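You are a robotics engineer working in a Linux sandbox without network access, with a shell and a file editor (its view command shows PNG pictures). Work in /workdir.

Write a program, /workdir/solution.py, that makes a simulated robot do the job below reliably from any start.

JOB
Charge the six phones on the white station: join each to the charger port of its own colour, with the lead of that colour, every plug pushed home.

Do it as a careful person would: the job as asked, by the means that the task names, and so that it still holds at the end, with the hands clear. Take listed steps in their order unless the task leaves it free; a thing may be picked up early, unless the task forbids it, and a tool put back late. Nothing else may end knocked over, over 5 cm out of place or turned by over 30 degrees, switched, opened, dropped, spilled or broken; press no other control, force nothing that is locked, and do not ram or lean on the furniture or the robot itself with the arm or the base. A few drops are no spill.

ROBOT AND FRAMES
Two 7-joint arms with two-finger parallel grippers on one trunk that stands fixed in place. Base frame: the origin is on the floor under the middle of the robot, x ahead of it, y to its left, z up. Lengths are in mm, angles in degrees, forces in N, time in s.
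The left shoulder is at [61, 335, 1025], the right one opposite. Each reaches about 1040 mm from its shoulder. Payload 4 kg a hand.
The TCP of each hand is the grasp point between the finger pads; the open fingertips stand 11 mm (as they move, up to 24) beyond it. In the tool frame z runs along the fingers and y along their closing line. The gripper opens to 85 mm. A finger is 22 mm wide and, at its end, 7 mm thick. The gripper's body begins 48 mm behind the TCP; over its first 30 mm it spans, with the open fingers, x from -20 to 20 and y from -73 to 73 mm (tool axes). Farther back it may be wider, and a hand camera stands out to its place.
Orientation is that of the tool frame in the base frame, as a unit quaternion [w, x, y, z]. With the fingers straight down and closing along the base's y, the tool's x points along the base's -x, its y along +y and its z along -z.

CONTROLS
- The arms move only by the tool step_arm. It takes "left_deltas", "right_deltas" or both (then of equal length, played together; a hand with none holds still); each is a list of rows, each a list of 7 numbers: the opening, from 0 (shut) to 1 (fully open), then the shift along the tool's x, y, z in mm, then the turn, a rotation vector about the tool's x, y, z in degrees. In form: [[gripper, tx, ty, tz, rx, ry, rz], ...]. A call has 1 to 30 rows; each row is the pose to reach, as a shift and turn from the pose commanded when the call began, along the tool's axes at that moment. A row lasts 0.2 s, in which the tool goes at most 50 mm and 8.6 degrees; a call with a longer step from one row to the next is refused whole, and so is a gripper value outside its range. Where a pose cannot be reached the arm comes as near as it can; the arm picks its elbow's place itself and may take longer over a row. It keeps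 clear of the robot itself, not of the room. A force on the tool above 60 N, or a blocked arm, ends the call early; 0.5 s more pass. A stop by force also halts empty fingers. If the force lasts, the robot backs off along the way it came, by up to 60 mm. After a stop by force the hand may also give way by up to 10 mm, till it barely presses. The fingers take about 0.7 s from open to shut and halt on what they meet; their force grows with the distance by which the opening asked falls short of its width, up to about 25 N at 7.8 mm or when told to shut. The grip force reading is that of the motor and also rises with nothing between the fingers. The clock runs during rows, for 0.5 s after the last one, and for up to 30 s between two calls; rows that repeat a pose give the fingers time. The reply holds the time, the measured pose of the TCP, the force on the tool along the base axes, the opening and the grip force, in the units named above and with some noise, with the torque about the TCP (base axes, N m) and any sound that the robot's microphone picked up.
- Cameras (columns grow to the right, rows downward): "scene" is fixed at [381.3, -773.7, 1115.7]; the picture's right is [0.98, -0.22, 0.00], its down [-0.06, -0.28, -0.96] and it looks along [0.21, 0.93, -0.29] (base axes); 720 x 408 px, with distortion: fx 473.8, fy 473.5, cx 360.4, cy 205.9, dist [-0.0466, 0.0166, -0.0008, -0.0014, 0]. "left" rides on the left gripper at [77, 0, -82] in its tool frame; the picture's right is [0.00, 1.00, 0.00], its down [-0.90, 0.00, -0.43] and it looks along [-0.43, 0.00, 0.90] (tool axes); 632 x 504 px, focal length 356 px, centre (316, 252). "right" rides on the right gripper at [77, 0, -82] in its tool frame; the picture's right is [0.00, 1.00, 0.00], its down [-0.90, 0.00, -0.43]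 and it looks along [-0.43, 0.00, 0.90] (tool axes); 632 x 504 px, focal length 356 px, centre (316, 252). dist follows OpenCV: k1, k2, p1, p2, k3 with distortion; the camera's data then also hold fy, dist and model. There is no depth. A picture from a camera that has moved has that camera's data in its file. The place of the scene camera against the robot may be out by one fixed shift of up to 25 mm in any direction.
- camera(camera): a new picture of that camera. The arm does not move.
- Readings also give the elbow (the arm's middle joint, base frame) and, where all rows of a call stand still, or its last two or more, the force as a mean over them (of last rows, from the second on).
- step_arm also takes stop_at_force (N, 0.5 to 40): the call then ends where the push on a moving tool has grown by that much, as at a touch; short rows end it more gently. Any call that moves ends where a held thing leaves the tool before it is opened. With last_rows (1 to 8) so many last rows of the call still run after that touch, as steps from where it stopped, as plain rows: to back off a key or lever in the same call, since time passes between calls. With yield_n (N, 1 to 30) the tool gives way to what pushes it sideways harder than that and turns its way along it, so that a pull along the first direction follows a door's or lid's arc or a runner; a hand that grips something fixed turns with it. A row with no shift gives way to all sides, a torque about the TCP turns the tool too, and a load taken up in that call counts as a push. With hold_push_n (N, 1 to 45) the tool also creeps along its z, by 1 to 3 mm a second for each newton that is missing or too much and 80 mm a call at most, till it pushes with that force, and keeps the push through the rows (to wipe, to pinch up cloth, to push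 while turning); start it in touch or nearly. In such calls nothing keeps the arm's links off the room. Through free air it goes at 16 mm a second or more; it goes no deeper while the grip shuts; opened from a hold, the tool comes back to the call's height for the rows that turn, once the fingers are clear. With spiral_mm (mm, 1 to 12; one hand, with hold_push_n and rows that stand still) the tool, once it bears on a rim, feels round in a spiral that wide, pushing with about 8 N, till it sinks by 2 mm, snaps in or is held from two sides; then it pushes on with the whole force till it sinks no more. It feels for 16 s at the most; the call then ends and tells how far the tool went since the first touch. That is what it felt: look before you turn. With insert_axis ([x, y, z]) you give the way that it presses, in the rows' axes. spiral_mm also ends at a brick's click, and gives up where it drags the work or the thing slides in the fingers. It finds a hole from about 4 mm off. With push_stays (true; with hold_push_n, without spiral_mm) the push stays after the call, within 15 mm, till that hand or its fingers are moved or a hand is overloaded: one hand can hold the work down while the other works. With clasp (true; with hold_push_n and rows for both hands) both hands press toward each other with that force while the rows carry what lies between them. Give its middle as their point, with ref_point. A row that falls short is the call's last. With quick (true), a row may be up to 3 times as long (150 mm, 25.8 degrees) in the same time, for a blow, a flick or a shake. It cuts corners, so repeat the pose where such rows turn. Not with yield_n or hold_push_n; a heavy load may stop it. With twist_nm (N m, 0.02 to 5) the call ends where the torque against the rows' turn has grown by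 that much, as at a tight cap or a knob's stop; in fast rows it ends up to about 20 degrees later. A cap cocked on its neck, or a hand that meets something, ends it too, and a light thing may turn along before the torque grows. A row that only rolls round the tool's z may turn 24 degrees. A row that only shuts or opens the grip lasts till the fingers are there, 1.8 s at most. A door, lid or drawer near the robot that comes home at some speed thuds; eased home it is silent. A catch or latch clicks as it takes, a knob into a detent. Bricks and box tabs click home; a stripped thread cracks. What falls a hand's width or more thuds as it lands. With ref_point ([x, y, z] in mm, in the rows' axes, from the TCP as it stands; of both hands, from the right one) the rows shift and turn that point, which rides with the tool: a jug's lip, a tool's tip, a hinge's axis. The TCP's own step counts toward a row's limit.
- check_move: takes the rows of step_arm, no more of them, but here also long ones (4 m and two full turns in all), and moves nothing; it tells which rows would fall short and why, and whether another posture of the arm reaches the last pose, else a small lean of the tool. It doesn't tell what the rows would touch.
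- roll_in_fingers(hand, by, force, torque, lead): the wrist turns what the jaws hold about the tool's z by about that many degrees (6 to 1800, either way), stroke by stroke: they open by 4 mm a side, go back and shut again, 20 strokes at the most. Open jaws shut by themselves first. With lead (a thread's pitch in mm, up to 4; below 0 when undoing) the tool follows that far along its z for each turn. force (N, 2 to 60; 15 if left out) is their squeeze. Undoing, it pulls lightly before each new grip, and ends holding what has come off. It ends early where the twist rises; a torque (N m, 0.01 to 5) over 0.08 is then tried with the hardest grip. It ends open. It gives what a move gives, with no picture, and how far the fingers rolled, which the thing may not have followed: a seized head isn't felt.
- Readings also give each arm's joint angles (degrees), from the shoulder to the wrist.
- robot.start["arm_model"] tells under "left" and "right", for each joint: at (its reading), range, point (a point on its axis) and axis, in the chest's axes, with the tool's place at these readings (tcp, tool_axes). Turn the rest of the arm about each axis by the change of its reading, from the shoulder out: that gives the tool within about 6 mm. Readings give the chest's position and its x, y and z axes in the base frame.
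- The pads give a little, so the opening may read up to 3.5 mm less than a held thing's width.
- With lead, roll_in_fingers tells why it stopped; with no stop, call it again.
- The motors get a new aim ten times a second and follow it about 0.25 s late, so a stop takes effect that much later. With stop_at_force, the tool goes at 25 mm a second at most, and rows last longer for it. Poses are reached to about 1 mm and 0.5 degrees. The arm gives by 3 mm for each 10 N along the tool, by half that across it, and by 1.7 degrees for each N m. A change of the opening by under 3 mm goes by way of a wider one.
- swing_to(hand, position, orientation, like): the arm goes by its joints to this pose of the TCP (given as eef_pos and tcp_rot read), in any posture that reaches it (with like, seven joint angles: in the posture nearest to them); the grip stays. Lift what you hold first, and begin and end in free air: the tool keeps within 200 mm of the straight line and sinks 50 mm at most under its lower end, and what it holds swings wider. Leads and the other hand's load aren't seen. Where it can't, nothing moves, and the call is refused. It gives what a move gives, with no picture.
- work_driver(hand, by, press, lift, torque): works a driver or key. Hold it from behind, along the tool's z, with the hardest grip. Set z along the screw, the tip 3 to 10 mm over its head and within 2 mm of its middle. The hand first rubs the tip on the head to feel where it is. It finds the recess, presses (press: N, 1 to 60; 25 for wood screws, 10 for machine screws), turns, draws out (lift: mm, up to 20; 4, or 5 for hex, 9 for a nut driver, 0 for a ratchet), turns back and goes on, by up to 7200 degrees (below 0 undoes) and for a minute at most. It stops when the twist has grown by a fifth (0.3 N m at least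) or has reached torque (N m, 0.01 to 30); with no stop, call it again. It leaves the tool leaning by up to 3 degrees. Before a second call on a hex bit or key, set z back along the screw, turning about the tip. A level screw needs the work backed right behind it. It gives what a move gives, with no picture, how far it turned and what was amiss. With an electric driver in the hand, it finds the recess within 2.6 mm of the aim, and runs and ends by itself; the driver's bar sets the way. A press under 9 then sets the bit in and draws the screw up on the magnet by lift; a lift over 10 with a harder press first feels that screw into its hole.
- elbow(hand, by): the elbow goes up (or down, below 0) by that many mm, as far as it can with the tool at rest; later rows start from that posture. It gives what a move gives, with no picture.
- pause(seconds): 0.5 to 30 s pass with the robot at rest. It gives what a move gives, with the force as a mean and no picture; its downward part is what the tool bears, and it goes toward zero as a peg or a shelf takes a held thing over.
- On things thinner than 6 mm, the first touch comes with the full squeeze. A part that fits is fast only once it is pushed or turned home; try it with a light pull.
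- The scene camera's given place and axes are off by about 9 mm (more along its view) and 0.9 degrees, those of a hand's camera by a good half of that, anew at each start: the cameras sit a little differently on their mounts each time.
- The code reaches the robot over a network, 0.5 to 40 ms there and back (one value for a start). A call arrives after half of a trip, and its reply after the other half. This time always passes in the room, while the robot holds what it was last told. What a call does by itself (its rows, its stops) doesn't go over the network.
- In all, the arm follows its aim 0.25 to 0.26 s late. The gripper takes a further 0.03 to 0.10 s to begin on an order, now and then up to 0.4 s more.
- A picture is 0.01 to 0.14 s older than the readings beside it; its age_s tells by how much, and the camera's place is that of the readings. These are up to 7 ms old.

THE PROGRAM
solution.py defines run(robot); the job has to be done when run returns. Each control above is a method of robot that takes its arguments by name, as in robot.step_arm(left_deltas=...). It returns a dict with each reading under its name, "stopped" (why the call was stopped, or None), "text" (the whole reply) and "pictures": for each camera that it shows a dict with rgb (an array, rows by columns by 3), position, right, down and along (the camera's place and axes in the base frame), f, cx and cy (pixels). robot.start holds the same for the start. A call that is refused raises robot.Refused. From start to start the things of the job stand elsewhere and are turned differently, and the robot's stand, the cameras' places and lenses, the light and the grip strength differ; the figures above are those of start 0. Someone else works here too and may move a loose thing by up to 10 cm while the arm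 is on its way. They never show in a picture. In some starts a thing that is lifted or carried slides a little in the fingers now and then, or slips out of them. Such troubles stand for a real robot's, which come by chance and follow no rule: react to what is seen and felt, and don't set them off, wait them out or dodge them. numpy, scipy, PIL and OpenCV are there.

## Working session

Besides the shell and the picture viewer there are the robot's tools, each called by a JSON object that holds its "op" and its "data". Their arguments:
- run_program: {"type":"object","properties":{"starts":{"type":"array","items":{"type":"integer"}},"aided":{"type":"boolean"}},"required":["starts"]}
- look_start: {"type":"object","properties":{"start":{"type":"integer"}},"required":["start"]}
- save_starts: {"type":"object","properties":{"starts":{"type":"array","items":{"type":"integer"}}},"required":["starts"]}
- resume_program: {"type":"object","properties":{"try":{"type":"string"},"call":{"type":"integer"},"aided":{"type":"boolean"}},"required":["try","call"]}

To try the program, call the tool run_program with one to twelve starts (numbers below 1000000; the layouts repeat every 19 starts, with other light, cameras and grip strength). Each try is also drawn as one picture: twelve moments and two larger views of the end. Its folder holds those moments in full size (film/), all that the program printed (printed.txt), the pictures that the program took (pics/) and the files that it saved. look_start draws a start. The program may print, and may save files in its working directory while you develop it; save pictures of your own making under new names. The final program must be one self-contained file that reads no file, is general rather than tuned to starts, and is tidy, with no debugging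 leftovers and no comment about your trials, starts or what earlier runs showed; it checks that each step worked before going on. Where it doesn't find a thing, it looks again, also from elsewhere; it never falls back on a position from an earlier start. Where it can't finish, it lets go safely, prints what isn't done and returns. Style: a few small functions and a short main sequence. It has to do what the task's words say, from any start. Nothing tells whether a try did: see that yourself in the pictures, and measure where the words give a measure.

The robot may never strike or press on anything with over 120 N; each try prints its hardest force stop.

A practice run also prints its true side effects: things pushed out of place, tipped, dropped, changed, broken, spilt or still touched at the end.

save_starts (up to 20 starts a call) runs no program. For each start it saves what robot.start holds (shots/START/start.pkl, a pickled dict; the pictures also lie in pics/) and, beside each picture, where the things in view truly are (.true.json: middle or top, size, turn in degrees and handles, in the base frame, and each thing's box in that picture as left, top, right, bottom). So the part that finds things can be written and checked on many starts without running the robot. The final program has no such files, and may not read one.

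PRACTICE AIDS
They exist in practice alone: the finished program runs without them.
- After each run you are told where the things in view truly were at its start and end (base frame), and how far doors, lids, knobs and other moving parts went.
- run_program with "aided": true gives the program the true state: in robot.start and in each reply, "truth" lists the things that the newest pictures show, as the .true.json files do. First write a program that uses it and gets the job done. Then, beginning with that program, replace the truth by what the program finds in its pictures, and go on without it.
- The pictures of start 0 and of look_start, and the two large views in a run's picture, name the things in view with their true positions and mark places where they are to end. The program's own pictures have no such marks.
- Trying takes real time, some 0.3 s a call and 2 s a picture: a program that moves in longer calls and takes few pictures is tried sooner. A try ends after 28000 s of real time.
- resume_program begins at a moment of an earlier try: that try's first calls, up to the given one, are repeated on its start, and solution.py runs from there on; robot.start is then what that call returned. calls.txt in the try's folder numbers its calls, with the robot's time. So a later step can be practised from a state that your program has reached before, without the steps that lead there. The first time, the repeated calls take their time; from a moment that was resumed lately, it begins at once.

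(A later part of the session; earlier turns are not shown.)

{"op": "run_program", "data": {"starts": [0,1,2,8,11], "aided": true}}

```text
start 0: the program ran to its end; ended at 684 s after 380 calls; force stops 0; side effects: none; picture: runs/010_start0/film.png
truly, at the start (base frame, mm): red lead middle [633.0, -112.0, 770.0]; large red plug middle [614.0, -18.0, 772.0], turned 0.0 degrees; small red plug middle [654.0, -22.0, 771.0], turned 0.0 degrees; yellow lead middle [561.0, -325.0, 770.0]; large yellow plug middle [541.0, -231.0, 772.0], turned 0.0 degrees; small yellow plug middle [581.0, -235.0, 771.0], turned 0.0 degrees; blue lead middle [634.0, 100.0, 770.0]; large blue plug middle [615.0, 195.0, 772.0], turned 0.0 degrees; small blue plug middle [655.0, 191.0, 771.0], turned 0.0 degrees; pink lead middle [562.0, 101.0, 770.0]; large pink plug middle [543.0, 195.0, 772.0], turned 0.0 degrees; small pink plug middle [583.0, 191.0, 771.0], turned 0.0 degrees; purple lead middle [633.0, -325.0, 770.0]; large purple plug middle [613.0, -231.0, 772.0], turned 0.0 degrees; small purple plug middle [653.0, -235.0, 771.0], turned 0.0 degrees; orange lead middle [562.0, -112.0, 770.0]
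truly, at the end (base frame, mm): red lead middle [616.0, 82.0, 788.0]; large red plug middle [676.0, 10.0, 788.0], turned -91.0 degrees; small red plug middle [701.0, 127.0, 823.0], turned -89.0 degrees; yellow lead middle [623.0, 50.0, 790.0]; large yellow plug middle [677.0, 78.0, 788.0], turned -91.0 degrees; small yellow plug middle [701.0, 40.0, 823.0], turned -92.0 degrees; blue lead middle [609.0, -86.0, 792.0]; large blue plug middle [676.0, -127.0, 789.0], turned -90.0 degrees; small blue plug middle [700.0, -49.0, 823.0], turned -90.0 degrees; pink lead middle [605.0, -96.0, 796.0]; large pink plug middle [676.0, -59.0, 788.0], turned -90.0 degrees; small pink plug middle [700.0, -137.0, 824.0], turned -90.0 degrees; purple lead middle [602.0, -242.0, 791.0]; large purple plug middle [675.0, -263.0, 788.0], turned -90.0 degrees; small purple plug middle [699.0, -225.0, 823.0], turned -90.0 degrees; orange lead middle [616.0, -257.0, 798.0]
0 mm and 0.0 degrees)']
[269 t=491.1 v=54] plug_in ('blue', 'small')
  measure [55, 56] ('blue', 'large') 0.8 [661.2 193.8 763.9  98.3 -12.6  29.2] ([615.0, 195.0, 772.0], 90.0, 0)
  lay out at [599.96 187.33 767.67] 40.0
  measure [55, 56, 57] ('blue', 'small') 0.87 [655.7 192.3 771.7  89.7   0.7   1.7] ([655.0, 191.0, 771.0], 90.0, 0)
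  grip left (np.float64(20.5), 0, True) -5 [ 0. -7. -2.] short -0.2 12.3
  hold -0.8 -3.0 -0.6
   # 291 539.7 step_arm ['left hand out of reach, approached as far as the arm can: row 3 (row 3: joint 4 at its end (1 is at the shoulder); short by 0.0 mm and 0.0 degrees)', 'the left tool went since the first touch: [6.6, 0.6, 1.2]', 'heard: snap', 'stopped in row 3 (left hand): it sank and bears again, or is held from two sides']
  pushed True -1.2
   # 293 542.3 step_arm ['left hand out of reach, approached as far as the arm can: row 3 (row 3: joint 4 at its end (1 is at the shoulder); short by 9.0 mm and 0.0 degrees)']
[293 t=542.3 v=58] plug_in ('blue', 'large')
  measure [59, 60, 61] ('blue', 'large') 0.9 [601.8 188.9 772.1  71.5  -0.6  -5.3] ([601.0, 189.0, 772.0], 72.0, 0)
  grip left (np.float64(24.0), 0, True) 0 [ -2. -25.   6.] short -0.1 15.8
  hold -0.0 3.0 0.7
   # 313 587.9 step_arm ['the left tool went since the first touch: [8.3, 2.7, 1.0]', 'heard: snap', 'stopped in row 3 (left hand): it sank and bears again, or is held from two sides']
  pushed True -0.8
[315 t=591.3 v=62] plug_in ('pink', 'small')
  measure [63, 64, 65] ('pink', 'small') 0.91 [552.5 187.2 772.9  88.8  -1.1   2.5] ([552.0, 187.0, 771.0], 88.0, 0)
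  grip right (np.float64(20.5), 0, True) -5 [ 0. -7. -3.] short -0.1 12.5
  hold -1.3 -4.0 0.1
   # 336 638.7 step_arm ['the right tool went since the first touch: [6.3, -0.9, 1.0]', 'heard: snap', 'stopped in row 3 (right hand): it sank and bears again, or is held from two sides']
  pushed True -0.6
  inspect ('orange', 'small') -2.0750000000000104
  inspect ('purple', 'large') -1.4000000000000128
  inspect ('purple', 'small') -1.325000000000013
  inspect ('orange', 'large') -1.050000000000014
  inspect ('pink', 'small') -1.5750000000000122
  inspect ('blue', 'large') -1.7750000000000115
  inspect ('pink', 'large') -0.6750000000000154
  inspect ('blue', 'small') -1.4250000000000127
  inspect ('red', 'large') -0.7250000000000152
  inspect ('yellow', 'small') -1.7000000000000117
  inspect ('yellow', 'large') -0.5250000000000159
  inspect ('red', 'small') -0.775000000000015
real 1819 sim 683.9 pics 79

start 1: the program crashed; ended at 63 s after 38 calls; force stops 0; side effects: none; picture: runs/010_start1/film.png
truly, at the start (base frame, mm): red lead middle [645.0, -50.0, 770.0]; large red plug middle [625.0, 44.0, 772.0], turned 0.0 degrees; small red plug middle [665.0, 41.0, 771.0], turned 0.0 degrees; yellow lead middle [573.0, -263.0, 770.0]; large yellow plug middle [553.0, -169.0, 772.0], turned 0.0 degrees; small yellow plug middle [593.0, -172.0, 771.0], turned 0.0 degrees; blue lead middle [645.0, 163.0, 770.0]; large blue plug middle [625.0, 257.0, 772.0], turned 0.0 degrees; small blue plug middle [665.0, 254.0, 771.0], turned 0.0 degrees; pink lead middle [573.0, 163.0, 770.0]; large pink plug middle [553.0, 257.0, 772.0], turned 0.0 degrees; small pink plug middle [593.0, 254.0, 771.0], turned 0.0 degrees; purple lead middle [645.0, -263.0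, 770.0]; large purple plug middle [625.0, -169.0, 772.0], turned 0.0 degrees; small purple plug middle [665.0, -172.0, 771.0], turned 0.0 degrees; orange lead middle [573.0, -50.0, 770.0]
truly, at the end (base frame, mm): red lead middle [645.0, -50.0, 770.0]; large red plug middle [625.0, 44.0, 772.0], turned 0.0 degrees; small red plug middle [665.0, 41.0, 771.0], turned 0.0 degrees; yellow lead middle [573.0, -263.0, 770.0]; large yellow plug middle [553.0, -169.0, 772.0], turned 0.0 degrees; small yellow plug middle [593.0, -172.0, 771.0], turned 0.0 degrees; blue lead middle [645.0, 163.0, 770.0]; large blue plug middle [625.0, 257.0, 772.0], turned 0.0 degrees; small blue plug middle [665.0, 254.0, 771.0], turned 0.0 degrees; pink lead middle [573.0, 163.0, 770.0]; large pink plug middle [553.0, 257.0, 772.0], turned 0.0 degrees; small pink plug middle [593.0, 254.0, 771.0], turned 0.0 degrees; purple lead middle [645.0, -263.0, 770.0]; large purple plug middle [625.0, -169.0, 772.0], turned 0.0 degrees; small purple plug middle [665.0, -172.0, 771.0], turned 0.0 degrees; orange lead middle [573.0, -50.0, 770.0]
posture [ -48.8   23.5  -77.2   89.7 -157.   -85.1  -29.1]
posture [ -48.7   23.5  -77.3   89.8 -156.8  -85.2  -29.4]
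[4 t=25.0 v=0] survey
real 88 sim 63.1 pics 10
Traceback (most recent call last):
  File "solution.py", line 947, in run
    try: _run(_Spy(robot))
         ~~~~^^^^^^^^^^^^^
  File "solution.py", line 883, in run
    job.survey()
    ~~~~~~~~~~^^
  File "solution.py", line 940, in g
    try: return f(self, *a, **k)
                ~^^^^^^^^^^^^^^^
  File "solution.py", line 604, in survey
    views.append(self.look_from([facing(target, 210, yaw * k, 35 + (lean - 35) * k, roll * k)
                 ~~~~~~~~~~~~~~^^^^^^^^^^^^^^^^^^^^^^^^^^^^^^^^^^^^^^^^^^^^^^^^^^^^^^^^^^^^^^
  File "solution.py", line 585, in look_from
    self.travel(pose)
    ~~~~~~~~~~~^^^^^^
  File "solution.py", line 579, in travel
    self.move(self.aloft(self.arm.pose), self.aloft(goal), goal)
    ~~~~~~~~~^^^^^^^^^^^^^^^^^^^^^^^^^^^^^^^^^^^^^^^^^^^^^^^^^^^
  File "solution.py", line 576, in move
    raise Setback("the hand was stopped on its way")
<run_path>.Setback: the hand was stopped on its way

start 2: the program crashed; ended at 861 s after 516 calls; force stops 0; side effects: ch blue c is still touched; picture: runs/010_start2/film.png
truly, at the start (base frame, mm): red lead middle [585.0, -113.0, 770.0]; large red plug middle [564.0, -19.0, 772.0], turned 0.0 degrees; small red plug middle [604.0, -22.0, 771.0], turned 0.0 degrees; yellow lead middle [514.0, -327.0, 770.0]; large yellow plug middle [494.0, -233.0, 772.0], turned 0.0 degrees; small yellow plug middle [534.0, -236.0, 771.0], turned 0.0 degrees; blue lead middle [583.0, 99.0, 770.0]; large blue plug middle [563.0, 194.0, 772.0], turned 0.0 degrees; small blue plug middle [603.0, 191.0, 771.0], turned 0.0 degrees; pink lead middle [511.0, 99.0, 770.0]; large pink plug middle [491.0, 193.0, 772.0], turned 0.0 degrees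; small pink plug middle [531.0, 190.0, 771.0], turned 0.0 degrees; purple lead middle [586.0, -326.0, 770.0]; large purple plug middle [566.0, -232.0, 772.0], turned 0.0 degrees; small purple plug middle [606.0, -235.0, 771.0], turned 0.0 degrees; orange lead middle [513.0, -114.0, 770.0]
truly, at the end (base frame, mm): red lead middle [601.0, -92.0, 770.0]; large red plug middle [556.0, -7.0, 772.0], turned 12.0 degrees; small red plug middle [600.0, 2.0, 771.0], turned 12.0 degrees; yellow lead middle [584.0, 28.0, 793.0]; large yellow plug middle [626.0, 77.0, 788.0], turned -89.0 degrees; small yellow plug middle [648.0, 38.0, 823.0], turned -91.0 degrees; blue lead middle [597.0, 98.0, 776.0]; large blue plug middle [564.0, 191.0, 772.0], turned 11.0 degrees; small blue plug middle [590.0, 185.0, 794.0], turned 12.0 degrees; pink lead middle [553.0, 43.0, 776.0]; large pink plug middle [627.0, -59.0, 789.0], turned -90.0 degrees; small pink plug middle [504.0, 186.0, 771.0], turned 6.0 degrees; purple lead middle [556.0, -232.0, 790.0]; large purple plug middle [628.0, -263.0, 788.0], turned -90.0 degrees; small purple plug middle [652.0, -225.0, 823.0], turned -89.0 degrees; orange lead middle [567.0, -256.0, 806.0]
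e']
   # 503 824.9 check_move ['left hand would fall short: row 7, 8, 9, 10, 11, 12 (row 7: joint 5, 7 at its end (1 is at the shoulder); short by 22.0 mm and 26.0 degrees; another posture of the arm re']
  measure [101, 102, 103] ('blue', 'small') 0.84 [603.1 193.1 772.6  94.5  -2.4 146.9] ([603.0, 191.0, 771.0], 93.0, 0)
   # 509 846.9 check_move ['left hand would fall short: row 7 (row 7: joint 5 at its end (1 is at the shoulder); short by 3.0 mm and 2.0 degrees; another posture of the arm reaches the last pose)']
  grip left (np.float64(20.5), -5, True) 15 [   8.   13. -146.] short 0.8 12.2
   # 515 860.8 step_arm ['left hand out of reach, approached as far as the arm can: row 6 (row 6: joint 5, 6 at its end (1 is at the shoulder); short by 2.0 mm and 6.0 degrees)']
real 2046 sim 860.8 pics 103
Traceback (most recent call last):
  File "solution.py", line 947, in run
    try: _run(_Spy(robot))
         ~~~~^^^^^^^^^^^^^
  File "solution.py", line 892, in run
    job.plug_in(key)
    ~~~~~~~~~~~^^^^^
  File "solution.py", line 940, in g
    try: return f(self, *a, **k)
                ~^^^^^^^^^^^^^^^
  File "solution.py", line 853, in plug_in
    self.fetch(key)
    ~~~~~~~~~~^^^^^
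  File "solution.py", line 803, in fetch
    self.move(*way, step=20)
    ~~~~~~~~~^^^^^^^^^^^^^^^
  File "solution.py", line 575, in move
    if not self.arm.go(*goals, **options):
           ~~~~~~~~~~~^^^^^^^^^^^^^^^^^^^
  File "solution.py", line 498, in go
    stopped = any(self.step(poses[k:k + 28], **options)["stopped"] for k in range(0, len(poses), 28))
  File "solution.py", line 498, in <genexpr>
    stopped = any(self.step(poses[k:k + 28], **options)["stopped"] for k in range(0, len(poses), 28))
                  ~~~~~~~~~^^^^^^^^^^^^^^^^^^^^^^^^^^^^
  File "solution.py", line 493, in step
    return self.read(self.robot.step_arm(**self.rows(poses), **options))
                     ~~~~~~~~~~~~~~~~~~~^^^^^^^^^^^^^^^^^^^^^^^^^^^^^^^
  File "solution.py", line 910, in call
    r = getattr(s._r, name)(**kw)
Refused: row 1 steps farther than a row can; nothing moved

start 8: the program ran to its end; ended at 787 s after 507 calls; force stops 0; side effects: none; picture: runs/010_start8/film.png
truly, at the start (base frame, mm): red lead middle [545.0, 50.0, 770.0]; large red plug middle [525.0, 144.0, 772.0], turned 0.0 degrees; small red plug middle [565.0, 141.0, 771.0], turned 0.0 degrees; yellow lead middle [473.0, -163.0, 770.0]; large yellow plug middle [453.0, -69.0, 772.0], turned 0.0 degrees; small yellow plug middle [493.0, -72.0, 771.0], turned 0.0 degrees; blue lead middle [545.0, 263.0, 770.0]; large blue plug middle [525.0, 357.0, 772.0], turned 0.0 degrees; small blue plug middle [565.0, 354.0, 771.0], turned 0.0 degrees; pink lead middle [473.0, 263.0, 770.0]; large pink plug middle [453.0, 357.0, 772.0], turned 0.0 degrees; small pink plug middle [493.0, 354.0, 771.0], turned 0.0 degrees; purple lead middle [545.0, -163.0, 770.0]; large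 purple plug middle [525.0, -69.0, 772.0], turned 0.0 degrees; small purple plug middle [565.0, -72.0, 771.0], turned 0.0 degrees; orange lead middle [473.0, 50.0, 770.0]
truly, at the end (base frame, mm): red lead middle [526.0, 245.0, 788.0]; large red plug middle [587.0, 173.0, 788.0], turned -94.0 degrees; small red plug middle [612.0, 289.0, 823.0], turned -89.0 degrees; yellow lead middle [534.0, 212.0, 789.0]; large yellow plug middle [587.0, 240.0, 788.0], turned -91.0 degrees; small yellow plug middle [612.0, 202.0, 823.0], turned -91.0 degrees; blue lead middle [523.0, 66.0, 788.0]; large blue plug middle [588.0, 36.0, 788.0], turned -90.0 degrees; small blue plug middle [611.0, 112.0, 823.0], turned -88.0 degrees; pink lead middle [518.0, 58.0, 801.0]; large pink plug middle [587.0, 104.0, 788.0], turned -90.0 degrees; small pink plug middle [611.0, 26.0, 824.0], turned -90.0 degrees; purple lead middle [518.0, -78.0, 805.0]; large purple plug middle [587.0, -101.0, 788.0], turned -89.0 degrees; small purple plug middle [611.0, -62.0, 823.0], turned -90.0 degrees; orange lead middle [524.0, -88.0, 811.0]
23.0 degrees; another posture of the arm reaches the last']
   # 442 713.7 check_move ['left hand would fall short: row 4, 5, 7, 8, 9, 10 (row 4: joint 1, 7 at its end (1 is at the shoulder); short by 60.0 mm and 0.0 degrees; another posture of the arm reach']
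   # 443 713.7 check_move ['left hand would fall short: row 6, 7, 8, 9 (row 6: joint 1 at its end (1 is at the shoulder); short by 6.0 mm and 1.0 degrees; another posture of the arm reaches the last']
   # 444 713.7 check_move ['left hand would fall short: row 7, 8, 9 (row 7: joint 1 at its end (1 is at the shoulder); short by 81.0 mm and 20.0 degrees; another posture of the arm reaches the last ']
   # 445 713.7 check_move ['left hand would fall short: row 4, 8, 9, 10 (row 4: joint 1, 7 at its end (1 is at the shoulder); short by 19.0 mm and 0.0 degrees; another posture of the arm reaches the']
   # 446 713.7 check_move ['left hand would fall short: row 7, 8, 9 (row 7: joint 1 at its end (1 is at the shoulder); short by 142.0 mm and 36.0 degrees; another posture of the arm reaches the last']
   # 447 713.7 check_move ['left hand would fall short: row 7, 8, 9 (row 7: joint 1 at its end (1 is at the shoulder); short by 143.0 mm and 35.0 degrees; another posture of the arm reaches the last']
   # 448 713.7 check_move ['left hand would fall short: row 4, 5, 7, 8, 9, 10 (row 4: joint 1, 7 at its end (1 is at the shoulder); short by 61.0 mm and 0.0 degrees; another posture of the arm reach']
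  measure [71, 72, 73] ('pink', 'small') 0.91 [469.8 319.6 774.   69.6   0.8 -26.3] ([469.0, 319.0, 774.0], 70.0, 0)
  grip right (np.float64(20.5), 0, True) 4 [ -3. -15.  14.] short -0.1 12.7
  hold 0.4 3.0 0.8
   # 464 747.9 step_arm ['the right tool went since the first touch: [7.7, 0.3, 2.5]', 'heard: snap', 'stopped in row 3 (right hand): it sank and bears again, or is held from two sides']
  pushed True -1.1
  inspect ('orange', 'small') -1.5750000000000122
  inspect ('purple', 'large') -0.9000000000000146
  inspect ('purple', 'small') -1.5250000000000123
  inspect ('orange', 'large') -1.2000000000000135
  inspect ('pink', 'small') -1.4500000000000126
  inspect ('blue', 'large') -1.5000000000000124
  inspect ('pink', 'large') -1.050000000000014
  inspect ('blue', 'small') -1.600000000000012
  inspect ('red', 'large') -0.025000000000017675
  inspect ('yellow', 'small') -1.5750000000000122
  inspect ('yellow', 'large') -0.17500000000001714
  inspect ('red', 'small') -1.4000000000000128
real 2158 sim 786.8 pics 87

start 11: the program ran to its end; ended at 739 s after 397 calls; force stops 0; side effects: none; picture: runs/010_start11/film.png
truly, at the start (base frame, mm): red lead middle [645.0, -150.0, 770.0]; large red plug middle [625.0, -56.0, 772.0], turned 0.0 degrees; small red plug middle [665.0, -59.0, 771.0], turned 0.0 degrees; yellow lead middle [573.0, -363.0, 770.0]; large yellow plug middle [553.0, -269.0, 772.0], turned 0.0 degrees; small yellow plug middle [593.0, -272.0, 771.0], turned 0.0 degrees; blue lead middle [645.0, 63.0, 770.0]; large blue plug middle [625.0, 157.0, 772.0], turned 0.0 degrees; small blue plug middle [665.0, 154.0, 771.0], turned 0.0 degrees; pink lead middle [573.0, 63.0, 770.0]; large pink plug middle [553.0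, 157.0, 772.0], turned 0.0 degrees; small pink plug middle [593.0, 154.0, 771.0], turned 0.0 degrees; purple lead middle [645.0, -363.0, 770.0]; large purple plug middle [625.0, -269.0, 772.0], turned 0.0 degrees; small purple plug middle [665.0, -272.0, 771.0], turned 0.0 degrees; orange lead middle [573.0, -150.0, 770.0]
truly, at the end (base frame, mm): red lead middle [628.0, 45.0, 788.0]; large red plug middle [687.0, -28.0, 788.0], turned -91.0 degrees; small red plug middle [712.0, 89.0, 823.0], turned -89.0 degrees; yellow lead middle [634.0, 12.0, 790.0]; large yellow plug middle [687.0, 40.0, 788.0], turned -91.0 degrees; small yellow plug middle [712.0, 2.0, 824.0], turned -91.0 degrees; blue lead middle [619.0, -122.0, 791.0]; large blue plug middle [687.0, -164.0, 789.0], turned -90.0 degrees; small blue plug middle [712.0, -86.0, 823.0], turned -90.0 degrees; pink lead middle [616.0, -130.0, 795.0]; large pink plug middle [688.0, -96.0, 788.0], turned -90.0 degrees; small pink plug middle [711.0, -174.0, 824.0], turned -91.0 degrees; purple lead middle [616.0, -271.0, 790.0]; large purple plug middle [687.0, -300.0, 788.0], turned -91.0 degrees; small purple plug middle [711.0, -262.0, 823.0], turned -90.0 degrees; orange lead middle [627.0, -295.0, 804.0]
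47.2 step_arm ['the left tool went since the first touch: [9.1, 2.2, 2.4]', 'heard: snap', 'stopped in row 3 (left hand): it sank and bears again, or is held from two sides']
  pushed True -0.8
[284 t=550.5 v=58] plug_in ('blue', 'small')
  measure [59, 60] ('blue', 'large') 0.81 [669.3 156.7 765.   91.4  -1.6  89.1] ([625.0, 157.0, 772.0], 90.0, 0)
  lay out at [614.93 149.39 767.75] 40.0
  measure [59, 60, 61] ('blue', 'small') 0.91 [665.4 155.  772.3  89.6   1.4  -0.7] ([665.0, 154.0, 771.0], 90.0, 0)
  grip left (np.float64(20.5), 0, True) -2 [ -0. -15.   1.] short -0.4 12.3
  hold -1.4 0.0 -1.8
   # 306 600.0 step_arm ['left hand out of reach, approached as far as the arm can: row 3 (row 3: joint 4 at its end (1 is at the shoulder); short by 0.0 mm and 0.0 degrees)', 'the left tool went since the first touch: [6.8, 1.2, 1.5]', 'heard: snap', 'stopped in row 3 (left hand): it sank and bears again, or is held from two sides']
  pushed True -2.0
[308 t=603.2 v=62] plug_in ('blue', 'large')
  measure [63, 64, 65] ('blue', 'large') 0.92 [616.1 153.3 772.4  74.5   0.8   0.1] ([616.0, 154.0, 772.0], 74.0, 1)
  grip right (np.float64(24.0), 0, True) -5 [  0. -15.  -0.] short 0.9 16.1
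  hold 0.1 -1.0 0.9
   # 329 644.2 step_arm ['the right tool went since the first touch: [8.1, 0.3, 1.6]', 'heard: snap', 'stopped in row 3 (right hand): it sank and bears again, or is held from two sides']
  pushed True -0.9
[331 t=647.7 v=66] plug_in ('pink', 'small')
  measure [67, 68, 69] ('pink', 'small') 0.9 [564.2 155.5 772.3  89.2  -0.8   2.7] ([564.0, 154.0, 771.0], 88.0, 0)
  grip right (np.float64(20.5), 0, True) -5 [ 0. -7. -3.] short -0.1 12.4
  hold -2.4 -4.0 -1.1
   # 353 692.2 step_arm ['the right tool went since the first touch: [7.4, 0.6, 1.5]', 'heard: snap', 'stopped in row 3 (right hand): it sank and bears again, or is held from two sides']
  pushed True -1.6
  inspect ('orange', 'small') -1.8500000000000112
  inspect ('purple', 'large') -1.2750000000000132
  inspect ('purple', 'small') -1.2750000000000132
  inspect ('orange', 'large') -0.9500000000000144
  inspect ('pink', 'small') -1.2000000000000135
  inspect ('blue', 'large') -1.650000000000012
  inspect ('pink', 'large') -0.8000000000000149
  inspect ('blue', 'small') -1.8000000000000114
  inspect ('red', 'large') -1.075000000000014
  inspect ('yellow', 'small') -1.650000000000012
  inspect ('yellow', 'large') -0.6750000000000154
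  inspect ('red', 'small') -1.4000000000000128
real 1940 sim 739.1 pics 83
```

```bash
cd /workdir && ls && ls dev && wc -l dev/p*.py && cat dev/p1_vision.py
```

```text
dev
mont.py
pics
runs
shots
solution.py
start0
base0.py
base1.py
build.sh
cal0.pkl
dbg.py
load.py
log.sh
p1_vision.py
p2_arm.py
p3_old.py
p3_task.py
p9_debug.py
show.py
t1.py
t2.py
t3.py
t4.py
t5.py
t6.py
t7.py
t8.py
tile.py
vis.py
vis_old.py
  423 dev/p1_vision.py
  107 dev/p2_arm.py
  192 dev/p3_old.py
  369 dev/p3_task.py
   49 dev/p9_debug.py
 1140 total
"""Joins six phones to the charger ports of their colours with the leads of those colours.

Lengths are in mm, angles in degrees. Frames are 4 x 4 matrices in the base frame. A plug's frame
lies in the middle of its coloured body, with x toward its metal shell and y across its width.
"""
import collections
import contextlib
import itertools

import cv2
import numpy as np
from scipy import ndimage
from scipy.optimize import least_squares
from scipy.spatial import cKDTree
from scipy.spatial.transform import Rotation
from scipy.special import ndtr
from scipy.stats import theilslopes

# Lowest and highest hue, lowest and highest saturation.
COLOURS = {"red": (351, 373, 0.45, 1), "orange": (13, 37, 0.4, 1), "yellow": (37, 66, 0.33, 1),
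           "blue": (200, 243, 0.45, 1), "purple": (246, 300, 0.36, 1), "pink": (305, 355, 0.19, 0.7)}
# Large plugs fit the charger and small ones the phones.
BODY = {"large": np.array([26.0, 16.0, 8.0]), "small": np.array([22.0, 12.5, 7.0])}
SHELL = {"large": 10.0, "small": 7.0}
SLEEVE = np.array([12.0, 4.6, 4.6])
SLOT = {"large": np.array([13.1, 5.3]), "small": np.array([9.5, 3.6])}
RIM, ROUNDING = 0.7, 1.5
CHARGER_PORT_HEIGHT = 20.6
UP = np.array([0.0, 0.0, 1.0])
CORNERS = np.array(list(itertools.product((-1, 1), repeat=3)))


class Setback(Exception):
    """A step didn't work out and may be tried again."""


# ---------------------------------------------------------------- geometry

def unit(v):
    return v / np.linalg.norm(v, axis=-1, keepdims=True)


def distance(first, second):
    return np.linalg.norm(first - second, axis=-1)


def frame(place=(0, 0, 0), yaw=0.0, dip=0.0, roll=0.0):
    matrix = np.eye(4)
    matrix[:3, :3] = Rotation.from_euler("ZYX", [yaw, dip, roll], degrees=True).as_matrix()
    matrix[:3, 3] = place
    return matrix


def angles(pose):
    return Rotation.from_matrix(pose[:3, :3]).as_euler("ZYX", degrees=True)


def origin(pose):
    return pose[..., :3, 3]


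def apply(pose, points):
    return np.asarray(points) @ pose[:3, :3].T + origin(pose)


def within(pose, points):
    return (points - origin(pose)) @ pose[:3, :3]


def between(first, second):
    return np.linalg.inv(first) @ second


def meet(places, rays):
    """The point nearest to all the rays."""
    across = np.eye(3) - rays[:, :, None] * rays[:, None, :]
    return np.linalg.lstsq(across.sum(0), np.einsum("nij,nj->i", across, places), rcond=None)[0]


def sample(image, pixels):
    return ndimage.map_coordinates(image, [pixels[..., 1], pixels[..., 0]], np.float32, order=1)


class View:
    """A hand camera's picture. `mount` is how that camera sits off its given place."""

    def __init__(self, picture, mount):
        self.rgb, self.mount = picture["rgb"], mount
        self.f, self.middle = picture["f"], np.array([picture["cx"], picture["cy"]]) - 0.5
        self.given = frame(picture["position"])
        axes = np.column_stack([picture[name] for name in ("right", "down", "along")])
        self.given[:3, :3] = Rotation.from_matrix(axes).as_matrix()
        self.channels = cv2.split(np.float32(self.rgb))
        hue, saturation, self.value = cv2.split(cv2.cvtColor(np.float32(self.rgb) / 255, cv2.COLOR_RGB2HSV))
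        vivid = self.value * saturation > 0.09
        self.masks = {colour: vivid & ((hue - h0) % 360 < h1 - h0) & (saturation > s0) & (saturation <= s1)
                      for colour, (h0, h1, s0, s1) in COLOURS.items()}

    @property
    def pose(self):
        return self.given @ self.mount

    @property
    def place(self):
        return origin(self.pose)

    def project(self, points):
        local = within(self.pose, points)
        return self.middle + self.f * local[..., :2] / np.maximum(local[..., 2:], 1)

    def rays(self, pixels):
        flat = (pixels - self.middle) / self.f
        return unit(np.concatenate([flat, np.ones_like(flat[..., :1])], -1) @ self.pose[:3, :3].T)

    def on_plane(self, pixels, point, normal=UP):
        rays = self.rays(pixels)
        return self.place + rays * ((point - self.place) @ normal / (rays @ normal))[..., None]

    def shows(self, points):
        """Whether the points are in the picture and not behind the fingers."""
        right, down = np.moveaxis(self.project(points) / self.middle - 1, -1, 0)
        return (np.maximum(np.abs(right), np.abs(down)) < 0.95) & ((down < 0.2) | (np.abs(right) > 0.3))

    def tint(self, colour, pixels):
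        """How strongly these pixels show that colour, in light or shade."""
        weights = np.cos(np.radians(np.mean(COLOURS[colour][:2]) - np.array([0, 120, 240])))
        rgb = np.stack([sample(channel, pixels) for channel in self.channels], -1)
        return rgb @ weights / (rgb.max(-1) + 25)


# ---------------------------------------------------------------- finding the ports

def find_slots(view):
    """Dark slots with one colour beyond both ends, as (colour, pixel, length in pixels)."""
    closed = cv2.morphologyEx(view.value, cv2.MORPH_CLOSE, np.ones((21, 21), np.uint8))
    labels, _ = ndimage.label(view.value < 0.5 * closed, np.ones((3, 3)))
    slots = []
    for index, box in enumerate(ndimage.find_objects(labels), 1):
        pixels = np.argwhere(labels[box] == index)[:, ::-1] + [box[1].start, box[0].start]
        if not 8 <= len(pixels) <= 900:
            continue
        spread, axes = np.linalg.eigh(np.cov(pixels.T))
        width, length = np.sqrt(12 * spread + 1)
        if len(pixels) < 0.75 * width * length or length < 1.3 * width:
            continue
        beyond = np.array([0.65, 0.8, 0.95]) * length + 2
        ends = pixels.mean(0) + np.outer(np.r_[beyond, -beyond], axes[:, 1])
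        slots += [(colour, pixels.mean(0), length) for colour, mask in view.masks.items()
                  if sample(mask, ends).mean() > 0.75]
    return slots


def best_crossings(sightings):
    """The two points on which most of these (camera place, ray, apparent length) of slots agree."""
    places, rays, lengths = map(np.array, zip(*sightings))
    options = []
    for pair in map(list, itertools.combinations(range(len(rays)), 2)):
        if rays[pair[0]] @ rays[pair[1]] < 0.98:
            offsets = meet(places[pair], rays[pair]) - places
            miss = np.linalg.norm(np.cross(offsets, rays), axis=1)
            size = lengths * np.sum(offsets * rays, 1)
            agree = (miss < 12) & (size > 5) & (size < 19)
            if agree[pair].all():
                options.append((np.sum(15 - miss[agree]), agree))
    points, used = [], np.zeros(len(rays), bool)
    for _, agree in sorted(options, key=lambda option: -option[0]):
        if not (agree & used).any():
            points.append(meet(places[agree], rays[agree]))
            used |= agree
    return points[:2]


def rough_ports(views):
    """Places of the ports by (colour, kind); of a colour's two, the charger's is the lower."""
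    slots = [(view, *slot) for view in views for slot in find_slots(view)]
    ports = {}
    for colour in COLOURS:
        own = [(view.place, view.rays(pixel), length / view.f) for view, c, pixel, length in slots if c == colour]
        points = best_crossings(own) if own else []
        if len(points) == 2:
            ports[colour, "large"], ports[colour, "small"] = sorted(points, key=lambda point: point[2])
    return ports


def station_frame(ports):
    """On the mat under the middle of the charger's ports, with x into the station."""
    row = np.array([place for (_, kind), place in ports.items() if kind == "large"])
    normal = np.linalg.svd(row[:, :2] - row[:, :2].mean(0))[2][1]
    return frame(row.mean(0) - CHARGER_PORT_HEIGHT * UP, np.degrees(np.arctan(normal[1] / normal[0])))


def exact_slot(view, pixel, port, kind, station):
    """The pixel of a slot's middle, from fitting a dark slot with a bright rim; None if that doesn't fit."""
    inward, face = station[:3, 0], station[:3, 1:3]
    middle = view.on_plane(pixel, port, inward)
    grid = np.round(pixel) + np.mgrid[-35:36, -30:31].reshape(2, -1).T
    flat = (view.on_plane(grid, port, inward) - middle) @ face
    pixel_size = np.linalg.norm((view.on_plane(pixel + np.eye(2), port, inward) - middle) @ face, axis=0)
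    half = SLOT[kind] / 2
    near = (np.abs(flat) < half + RIM + [2.5, 1.2]).all(1)
    grid, flat = grid[near].astype(int), flat[near]
    if len(grid) < 40 or grid.min() < 0 or (grid.max(0) >= view.rgb.shape[1::-1]).any():
        return None
    seen = view.rgb[grid[:, 1], grid[:, 0]].astype(float)

    def misfit(x):
        off, blur = flat - x[:2], x[2] * pixel_size
        inner, outer = [(ndtr((h - off) / blur) - ndtr((-h - off) / blur)).prod(1) for h in (half, half + RIM)]
        parts = np.column_stack([inner, outer - inner, 1 - outer, (1 - outer) * off[:, 1]])
        return (parts @ np.linalg.lstsq(parts, seen, rcond=None)[0] - seen).ravel()

    fit = least_squares(misfit, [0, 0, 0.8], max_nfev=30)
    if np.sum(fit.fun ** 2) > 0.3 * np.sum((seen - seen.mean(0)) ** 2) or np.abs(fit.x[:2]).max() > 2:
        return None
    return view.project(middle + face @ fit.x[:2])


def sight_ports(views, ports):
    """Where the views show the ports, as (view, (colour, kind), pixel)."""
    station, sightings = station_frame(ports), []
    for view in views:
        for (colour, pixel, _), kind in itertools.product(find_slots(view), BODY):
            port = ports.get((colour, kind))
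            if port is not None and np.linalg.norm(np.cross(port - view.place, view.rays(pixel))) < 12:
                sightings.append((view, (colour, kind), exact_slot(view, pixel, port, kind, station)))
    return [sighting for sighting in sightings if sighting[2] is not None]


def adjust(sightings, ports, mounts):
    """Fits the ports' places and the cameras' mounts, in place; returns the median error in pixels."""

    def misfit(x):
        offsets = x[:6 * len(mounts)].reshape(-1, 6)
        for mount, offset in zip(mounts, offsets):
            mount[:] = frame(offset[:3], *offset[3:])
        ports.update(zip(ports, x[offsets.size:].reshape(-1, 3).copy()))
        errors = [view.project(ports[key]) - pixel for view, key, pixel in sightings]
        return np.concatenate(errors + list(offsets * np.repeat([0.02, 0.2], 3)))

    x = np.concatenate([np.r_[origin(mount), angles(mount)] for mount in mounts] + list(ports.values()))
    x = least_squares(misfit, x, loss="soft_l1", f_scale=2).x
    x = least_squares(misfit, x, loss="cauchy", f_scale=0.4).x
    return np.median(np.abs(misfit(x)))


# ---------------------------------------------------------------- finding the plugs

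def find_lumps(view, colour, height):
    """Pixels amid patches of that colour that, lying at that height, would be about as thick as a plug."""
    mask = cv2.morphologyEx(np.uint8(view.masks[colour]), cv2.MORPH_CLOSE, np.ones((3, 3), np.uint8))
    rays = view.rays(np.indices(mask.shape)[::-1].transpose(1, 2, 0))
    depth = (view.place[2] - height) / np.maximum(-rays[..., 2], 0.05) * (rays @ view.pose[:3, 2])
    radius = cv2.distanceTransform(mask, cv2.DIST_L2, 5) * depth / view.f
    labels, _ = ndimage.label((radius > 4) & (rays[..., 2] < -0.35))
    lumps = []
    for index, box in enumerate(ndimage.find_objects(labels), 1):
        own = labels[box] == index
        if 8 < np.sum((depth[box][own] / view.f) ** 2) < 600:
            weights = (radius[box] - 4) * own
            lumps.append(np.add(ndimage.center_of_mass(weights)[::-1], [box[1].start, box[0].start]))
    return lumps


def overlap(view, key, poses):
    """For each of these nearby poses, how well a plug's outline covers its colour in the view, from 0 to 1."""
    colour, kind = key
    middle = origin(poses).mean(0)
    scale = view.f / np.linalg.norm(middle - view.place)
    pixels = view.project(middle) + np.mgrid[-28:28:1.2, -28:28:1.2].reshape(2, -1).T * scale
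    coloured = sample(view.masks[colour], pixels) > 0.5
    inverse = np.float32(1 / (view.rays(pixels) @ poses[:, :3, :3] + 1e-9))
    eyes = np.float32(np.einsum("ni,nij->nj", view.place - origin(poses), poses[:, :3, :3]))[:, None]

    def hits(size, back=0.0):
        centre, half = (np.float32([-back, 0, 0]) - eyes) * inverse, np.float32(size / 2) * np.abs(inverse)
        return (centre - half).max(2) < (centre + half).min(2)

    plug = hits(BODY[kind] - 0.4) | hits(SLEEVE, (BODY[kind][0] + SLEEVE[0]) / 2)
    return np.sum(plug & coloured, 1) / np.maximum(np.sum(plug | coloured & hits(BODY[kind] + 10), 1), 1)


def outline(eye, kind):
    """The edges that bound a plug's body as seen from there, as (points, normal) in its frame."""
    core = BODY[kind] / 2 - ROUNDING
    sleeve = np.outer(np.linspace(0, SLEEVE[0], 7) + BODY[kind][0] / 2, [-1, 0, 0])
    for axis, count in zip(np.eye(3), (13, 13, 3)):
        for corner in CORNERS[CORNERS @ axis > 0] - axis:
            normal = unit(np.cross(eye - corner * core, axis))
            normal *= np.sign(normal @ corner)
            if (normal * corner >= 0).all():
                points = (corner + np.outer(np.linspace(-1, 1, count), axis)) * core + ROUNDING * normal
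                clear = np.linalg.norm(np.cross(sleeve[:, None] - eye, unit(points - eye)), axis=2).min(0) > 3.8
                if clear.any():
                    yield points[clear], normal


def find_edge(view, colour, pose, points, normal, reach):
    """Pairs an edge's points with the colour's end within reach, as (points, pixels, outward directions)."""
    pixels = view.project(apply(pose, points))
    outward = view.project(apply(pose, points + normal)) - pixels
    span = max(3.0, reach * np.linalg.norm(outward, axis=1).mean())
    outward, steps = unit(outward), np.arange(-span, span, 0.125)
    lines = pixels[:, None] + steps[:, None] * outward[:, None]
    drop = -ndimage.gaussian_filter1d(view.tint(colour, lines), 7, order=1, mode="nearest")
    drop *= sample(view.masks[colour], lines - 2.5 * outward[:, None]) > 0.5
    best = drop.argmax(1)
    good = (drop.max(1) > 0.004) & (best > 0) & (best < len(steps) - 1)
    return points[good], (pixels + steps[best, None] * outward)[good], outward[good]


def fit_plug(views, key, start, leeway):
    """Fits a plug's outline to the views; leeway is how far x, y, z, yaw, dip and roll may be off.

    Blur and shade shift each edge a little as a whole, so an edge's slant counts more than its place.
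    """
    def moved(x):
        return start @ frame(x[:3], *x[3:6])

    def misfit(x, edges):
        pose, shifts = moved(x), x[6:]
        errors = [3 * (np.sum((view.project(apply(pose, points)) - pixels) * outward, 1) + shift)
                  for shift, (view, points, pixels, outward) in zip(shifts, edges)]
        errors = np.concatenate(errors + [2 * shifts])
        return np.r_[2 * np.sign(errors) * np.sqrt(np.log1p(errors ** 2 / 4)), x[:6] / leeway]

    x = np.zeros(6)
    for reach in (4, 2, 1):
        pose = moved(x)
        edges = [(view, *find_edge(view, key[0], pose, *edge, reach))
                 for view in views for edge in outline(within(pose, view.place), key[1])]
        x = least_squares(misfit, np.r_[x, np.zeros(len(edges))], args=(edges,), ftol=1e-3).x[:6]
    return moved(x)


def best_plug(views, key, places, turns, leeway):
    """The (overlap, pose) of the plug that fits the views best, starting from these places and turns."""
    best = (0.0, None)
    turns = np.array([frame((0, 0, 0), *turn) for turn in turns])
    for place in places:
        poses = frame(place) @ turns
        scores = np.mean([overlap(view, key, poses) for view in views], 0)
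        for start in poses[np.argsort(-scores)[:3]]:
            pose = fit_plug(views, key, start, leeway)
            score = np.mean([overlap(view, key, pose[None]) for view in views])
            if score > best[0]:
                best = (score, pose)
    return best


def spot_plugs(view, key, mat, may_lie):
    """Rough (overlap, pose) of all that could be this plug lying flat where may_lie allows, the best first."""
    height = mat + BODY[key[1]][2] / 2
    places = [view.on_plane(pixel, height * UP) for pixel in find_lumps(view, key[0], height)]
    turns = [(yaw, 0, 0) for yaw in range(0, 360, 15)]
    fits = [best_plug([view], key, [place], turns, [9, 9, 0.01, 20, 0.01, 0.01]) for place in places if may_lie(place)]
    return sorted((fit for fit in fits if fit[0] > 0.35), key=lambda fit: -fit[0])


def measure_plug(views, key, near, radius=45):
    """A plug's (overlap, pose) from two or more views, however it lies."""
    places = []
    for pair in itertools.combinations(views, 2):
        eyes = np.array([view.place for view in pair])
        lumps = [[view.rays(pixel) for pixel in find_lumps(view, key[0], near[2])] for view in pair]
        for rays in map(np.array, itertools.product(*lumps)):
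            place = meet(eyes, rays)
            if (distance(place, near) < radius and np.abs(np.cross(place - eyes, rays)).max() < 4
                    and all(distance(place, other) > 3 for other in places)):
                places.append(place)
    turns = itertools.product(range(0, 360, 15), (-20, 0, 20, 45, 70), (-40, 0, 40, 90))
    return best_plug(views, key, places, turns, [9, 9, 9, 20, 20, 20])


def edge_offsets(view, key, pose, end, offsets):
    """Where, among these offsets from inside outward, points across a plug's front (1) or rear (-1) edge show."""
    colour, kind = key
    half = BODY[kind] / 2 - 0.4
    across = np.outer([-1, 1], np.linspace(1, 3.5, 4) if end > 0 else np.linspace(3.6, half[1] - 1.4, 4))
    across = np.outer(across, [0, 1, 0])
    pixels = view.project(apply(pose, half * [end, 0, end] + across[:, None] + offsets))
    drop = -ndimage.gaussian_filter1d(view.tint(colour, pixels), 8, order=1)
    steep = (drop == ndimage.maximum_filter1d(drop, 21)) & (drop > 0.4 * drop.max(1, keepdims=True))
    return across + offsets[steep.argmax(1)]


def check_hold(view, key, pose):
    """The small shift and roll of a held plug from where it is thought to be."""
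    rises = np.outer(np.arange(-6, 6, 0.05), UP)
    front, rear = [edge_offsets(view, key, pose, end, end * rises) for end in (1, -1)]
    rise, roll = np.median(front[:, 2]), np.degrees(np.arctan(theilslopes(front[:, 2], front[:, 1])[0]))
    print('  hold', rise.round(1), roll.round(), np.median(rear[:, 2]).round(1))  # debug
    if abs(rise) > 2.5 or np.median(rear[:, 2]) < -3 or abs(roll) > 20:
        raise Setback("it has slid in the fingers")
    return frame(0.6 * rise * UP, roll=roll if abs(roll) > 5 else 0)


def standing_out(view, key, home):
    """How far a plug stands out from its pushed-home pose; None if it isn't in its port."""
    top = np.mgrid[-0.45:-0.05:5j, -0.35:0.35:5j, 0.5:0.5:1j].reshape(3, -1).T * BODY[key[1]]
    if sample(view.masks[key[0]], view.project(apply(home, top))).mean() < 0.3 or open_port(view, key, home):
        return None
    return -np.median(edge_offsets(view, key, home, -1, np.outer(np.arange(-5, 45, 0.05), [-1, 0, 0]))[:, 0])


def open_port(view, key, home):
    """Whether the view shows the empty slot of the port that this plug belongs in."""
    port = apply(home, BODY[key[1]] * [0.5, 0, 0])
    return any(colour == key[0] and distance(view.on_plane(pixel, port, home[:3, 0]), port) < 4
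               and exact_slot(view, pixel, port, key[1], home) is not None for colour, pixel, _ in find_slots(view))


def clearance(view, colour, spots):
    """How far these spots on the mat are from anything of another colour; 0 where they are out of sight."""
    others = ndimage.binary_opening(np.any([view.masks[c] for c in COLOURS if c != colour], 0), np.ones((2, 2)))
    things = view.on_plane(np.argwhere(others)[::3, ::-1], spots.reshape(-1, 3)[0] + 4 * UP)
    return np.minimum(cKDTree(things).query(spots)[0], 40) * view.shows(spots)


def cable_count(views, points):
    """How many of the points show one and the same colour in all the views."""
    pixels = [view.project(points) for view in views]
    return sum(np.all([sample(view.masks[colour], own) > 0.5 for view, own in zip(views, pixels)], 0).sum()
               for colour in COLOURS) if views else 0
```

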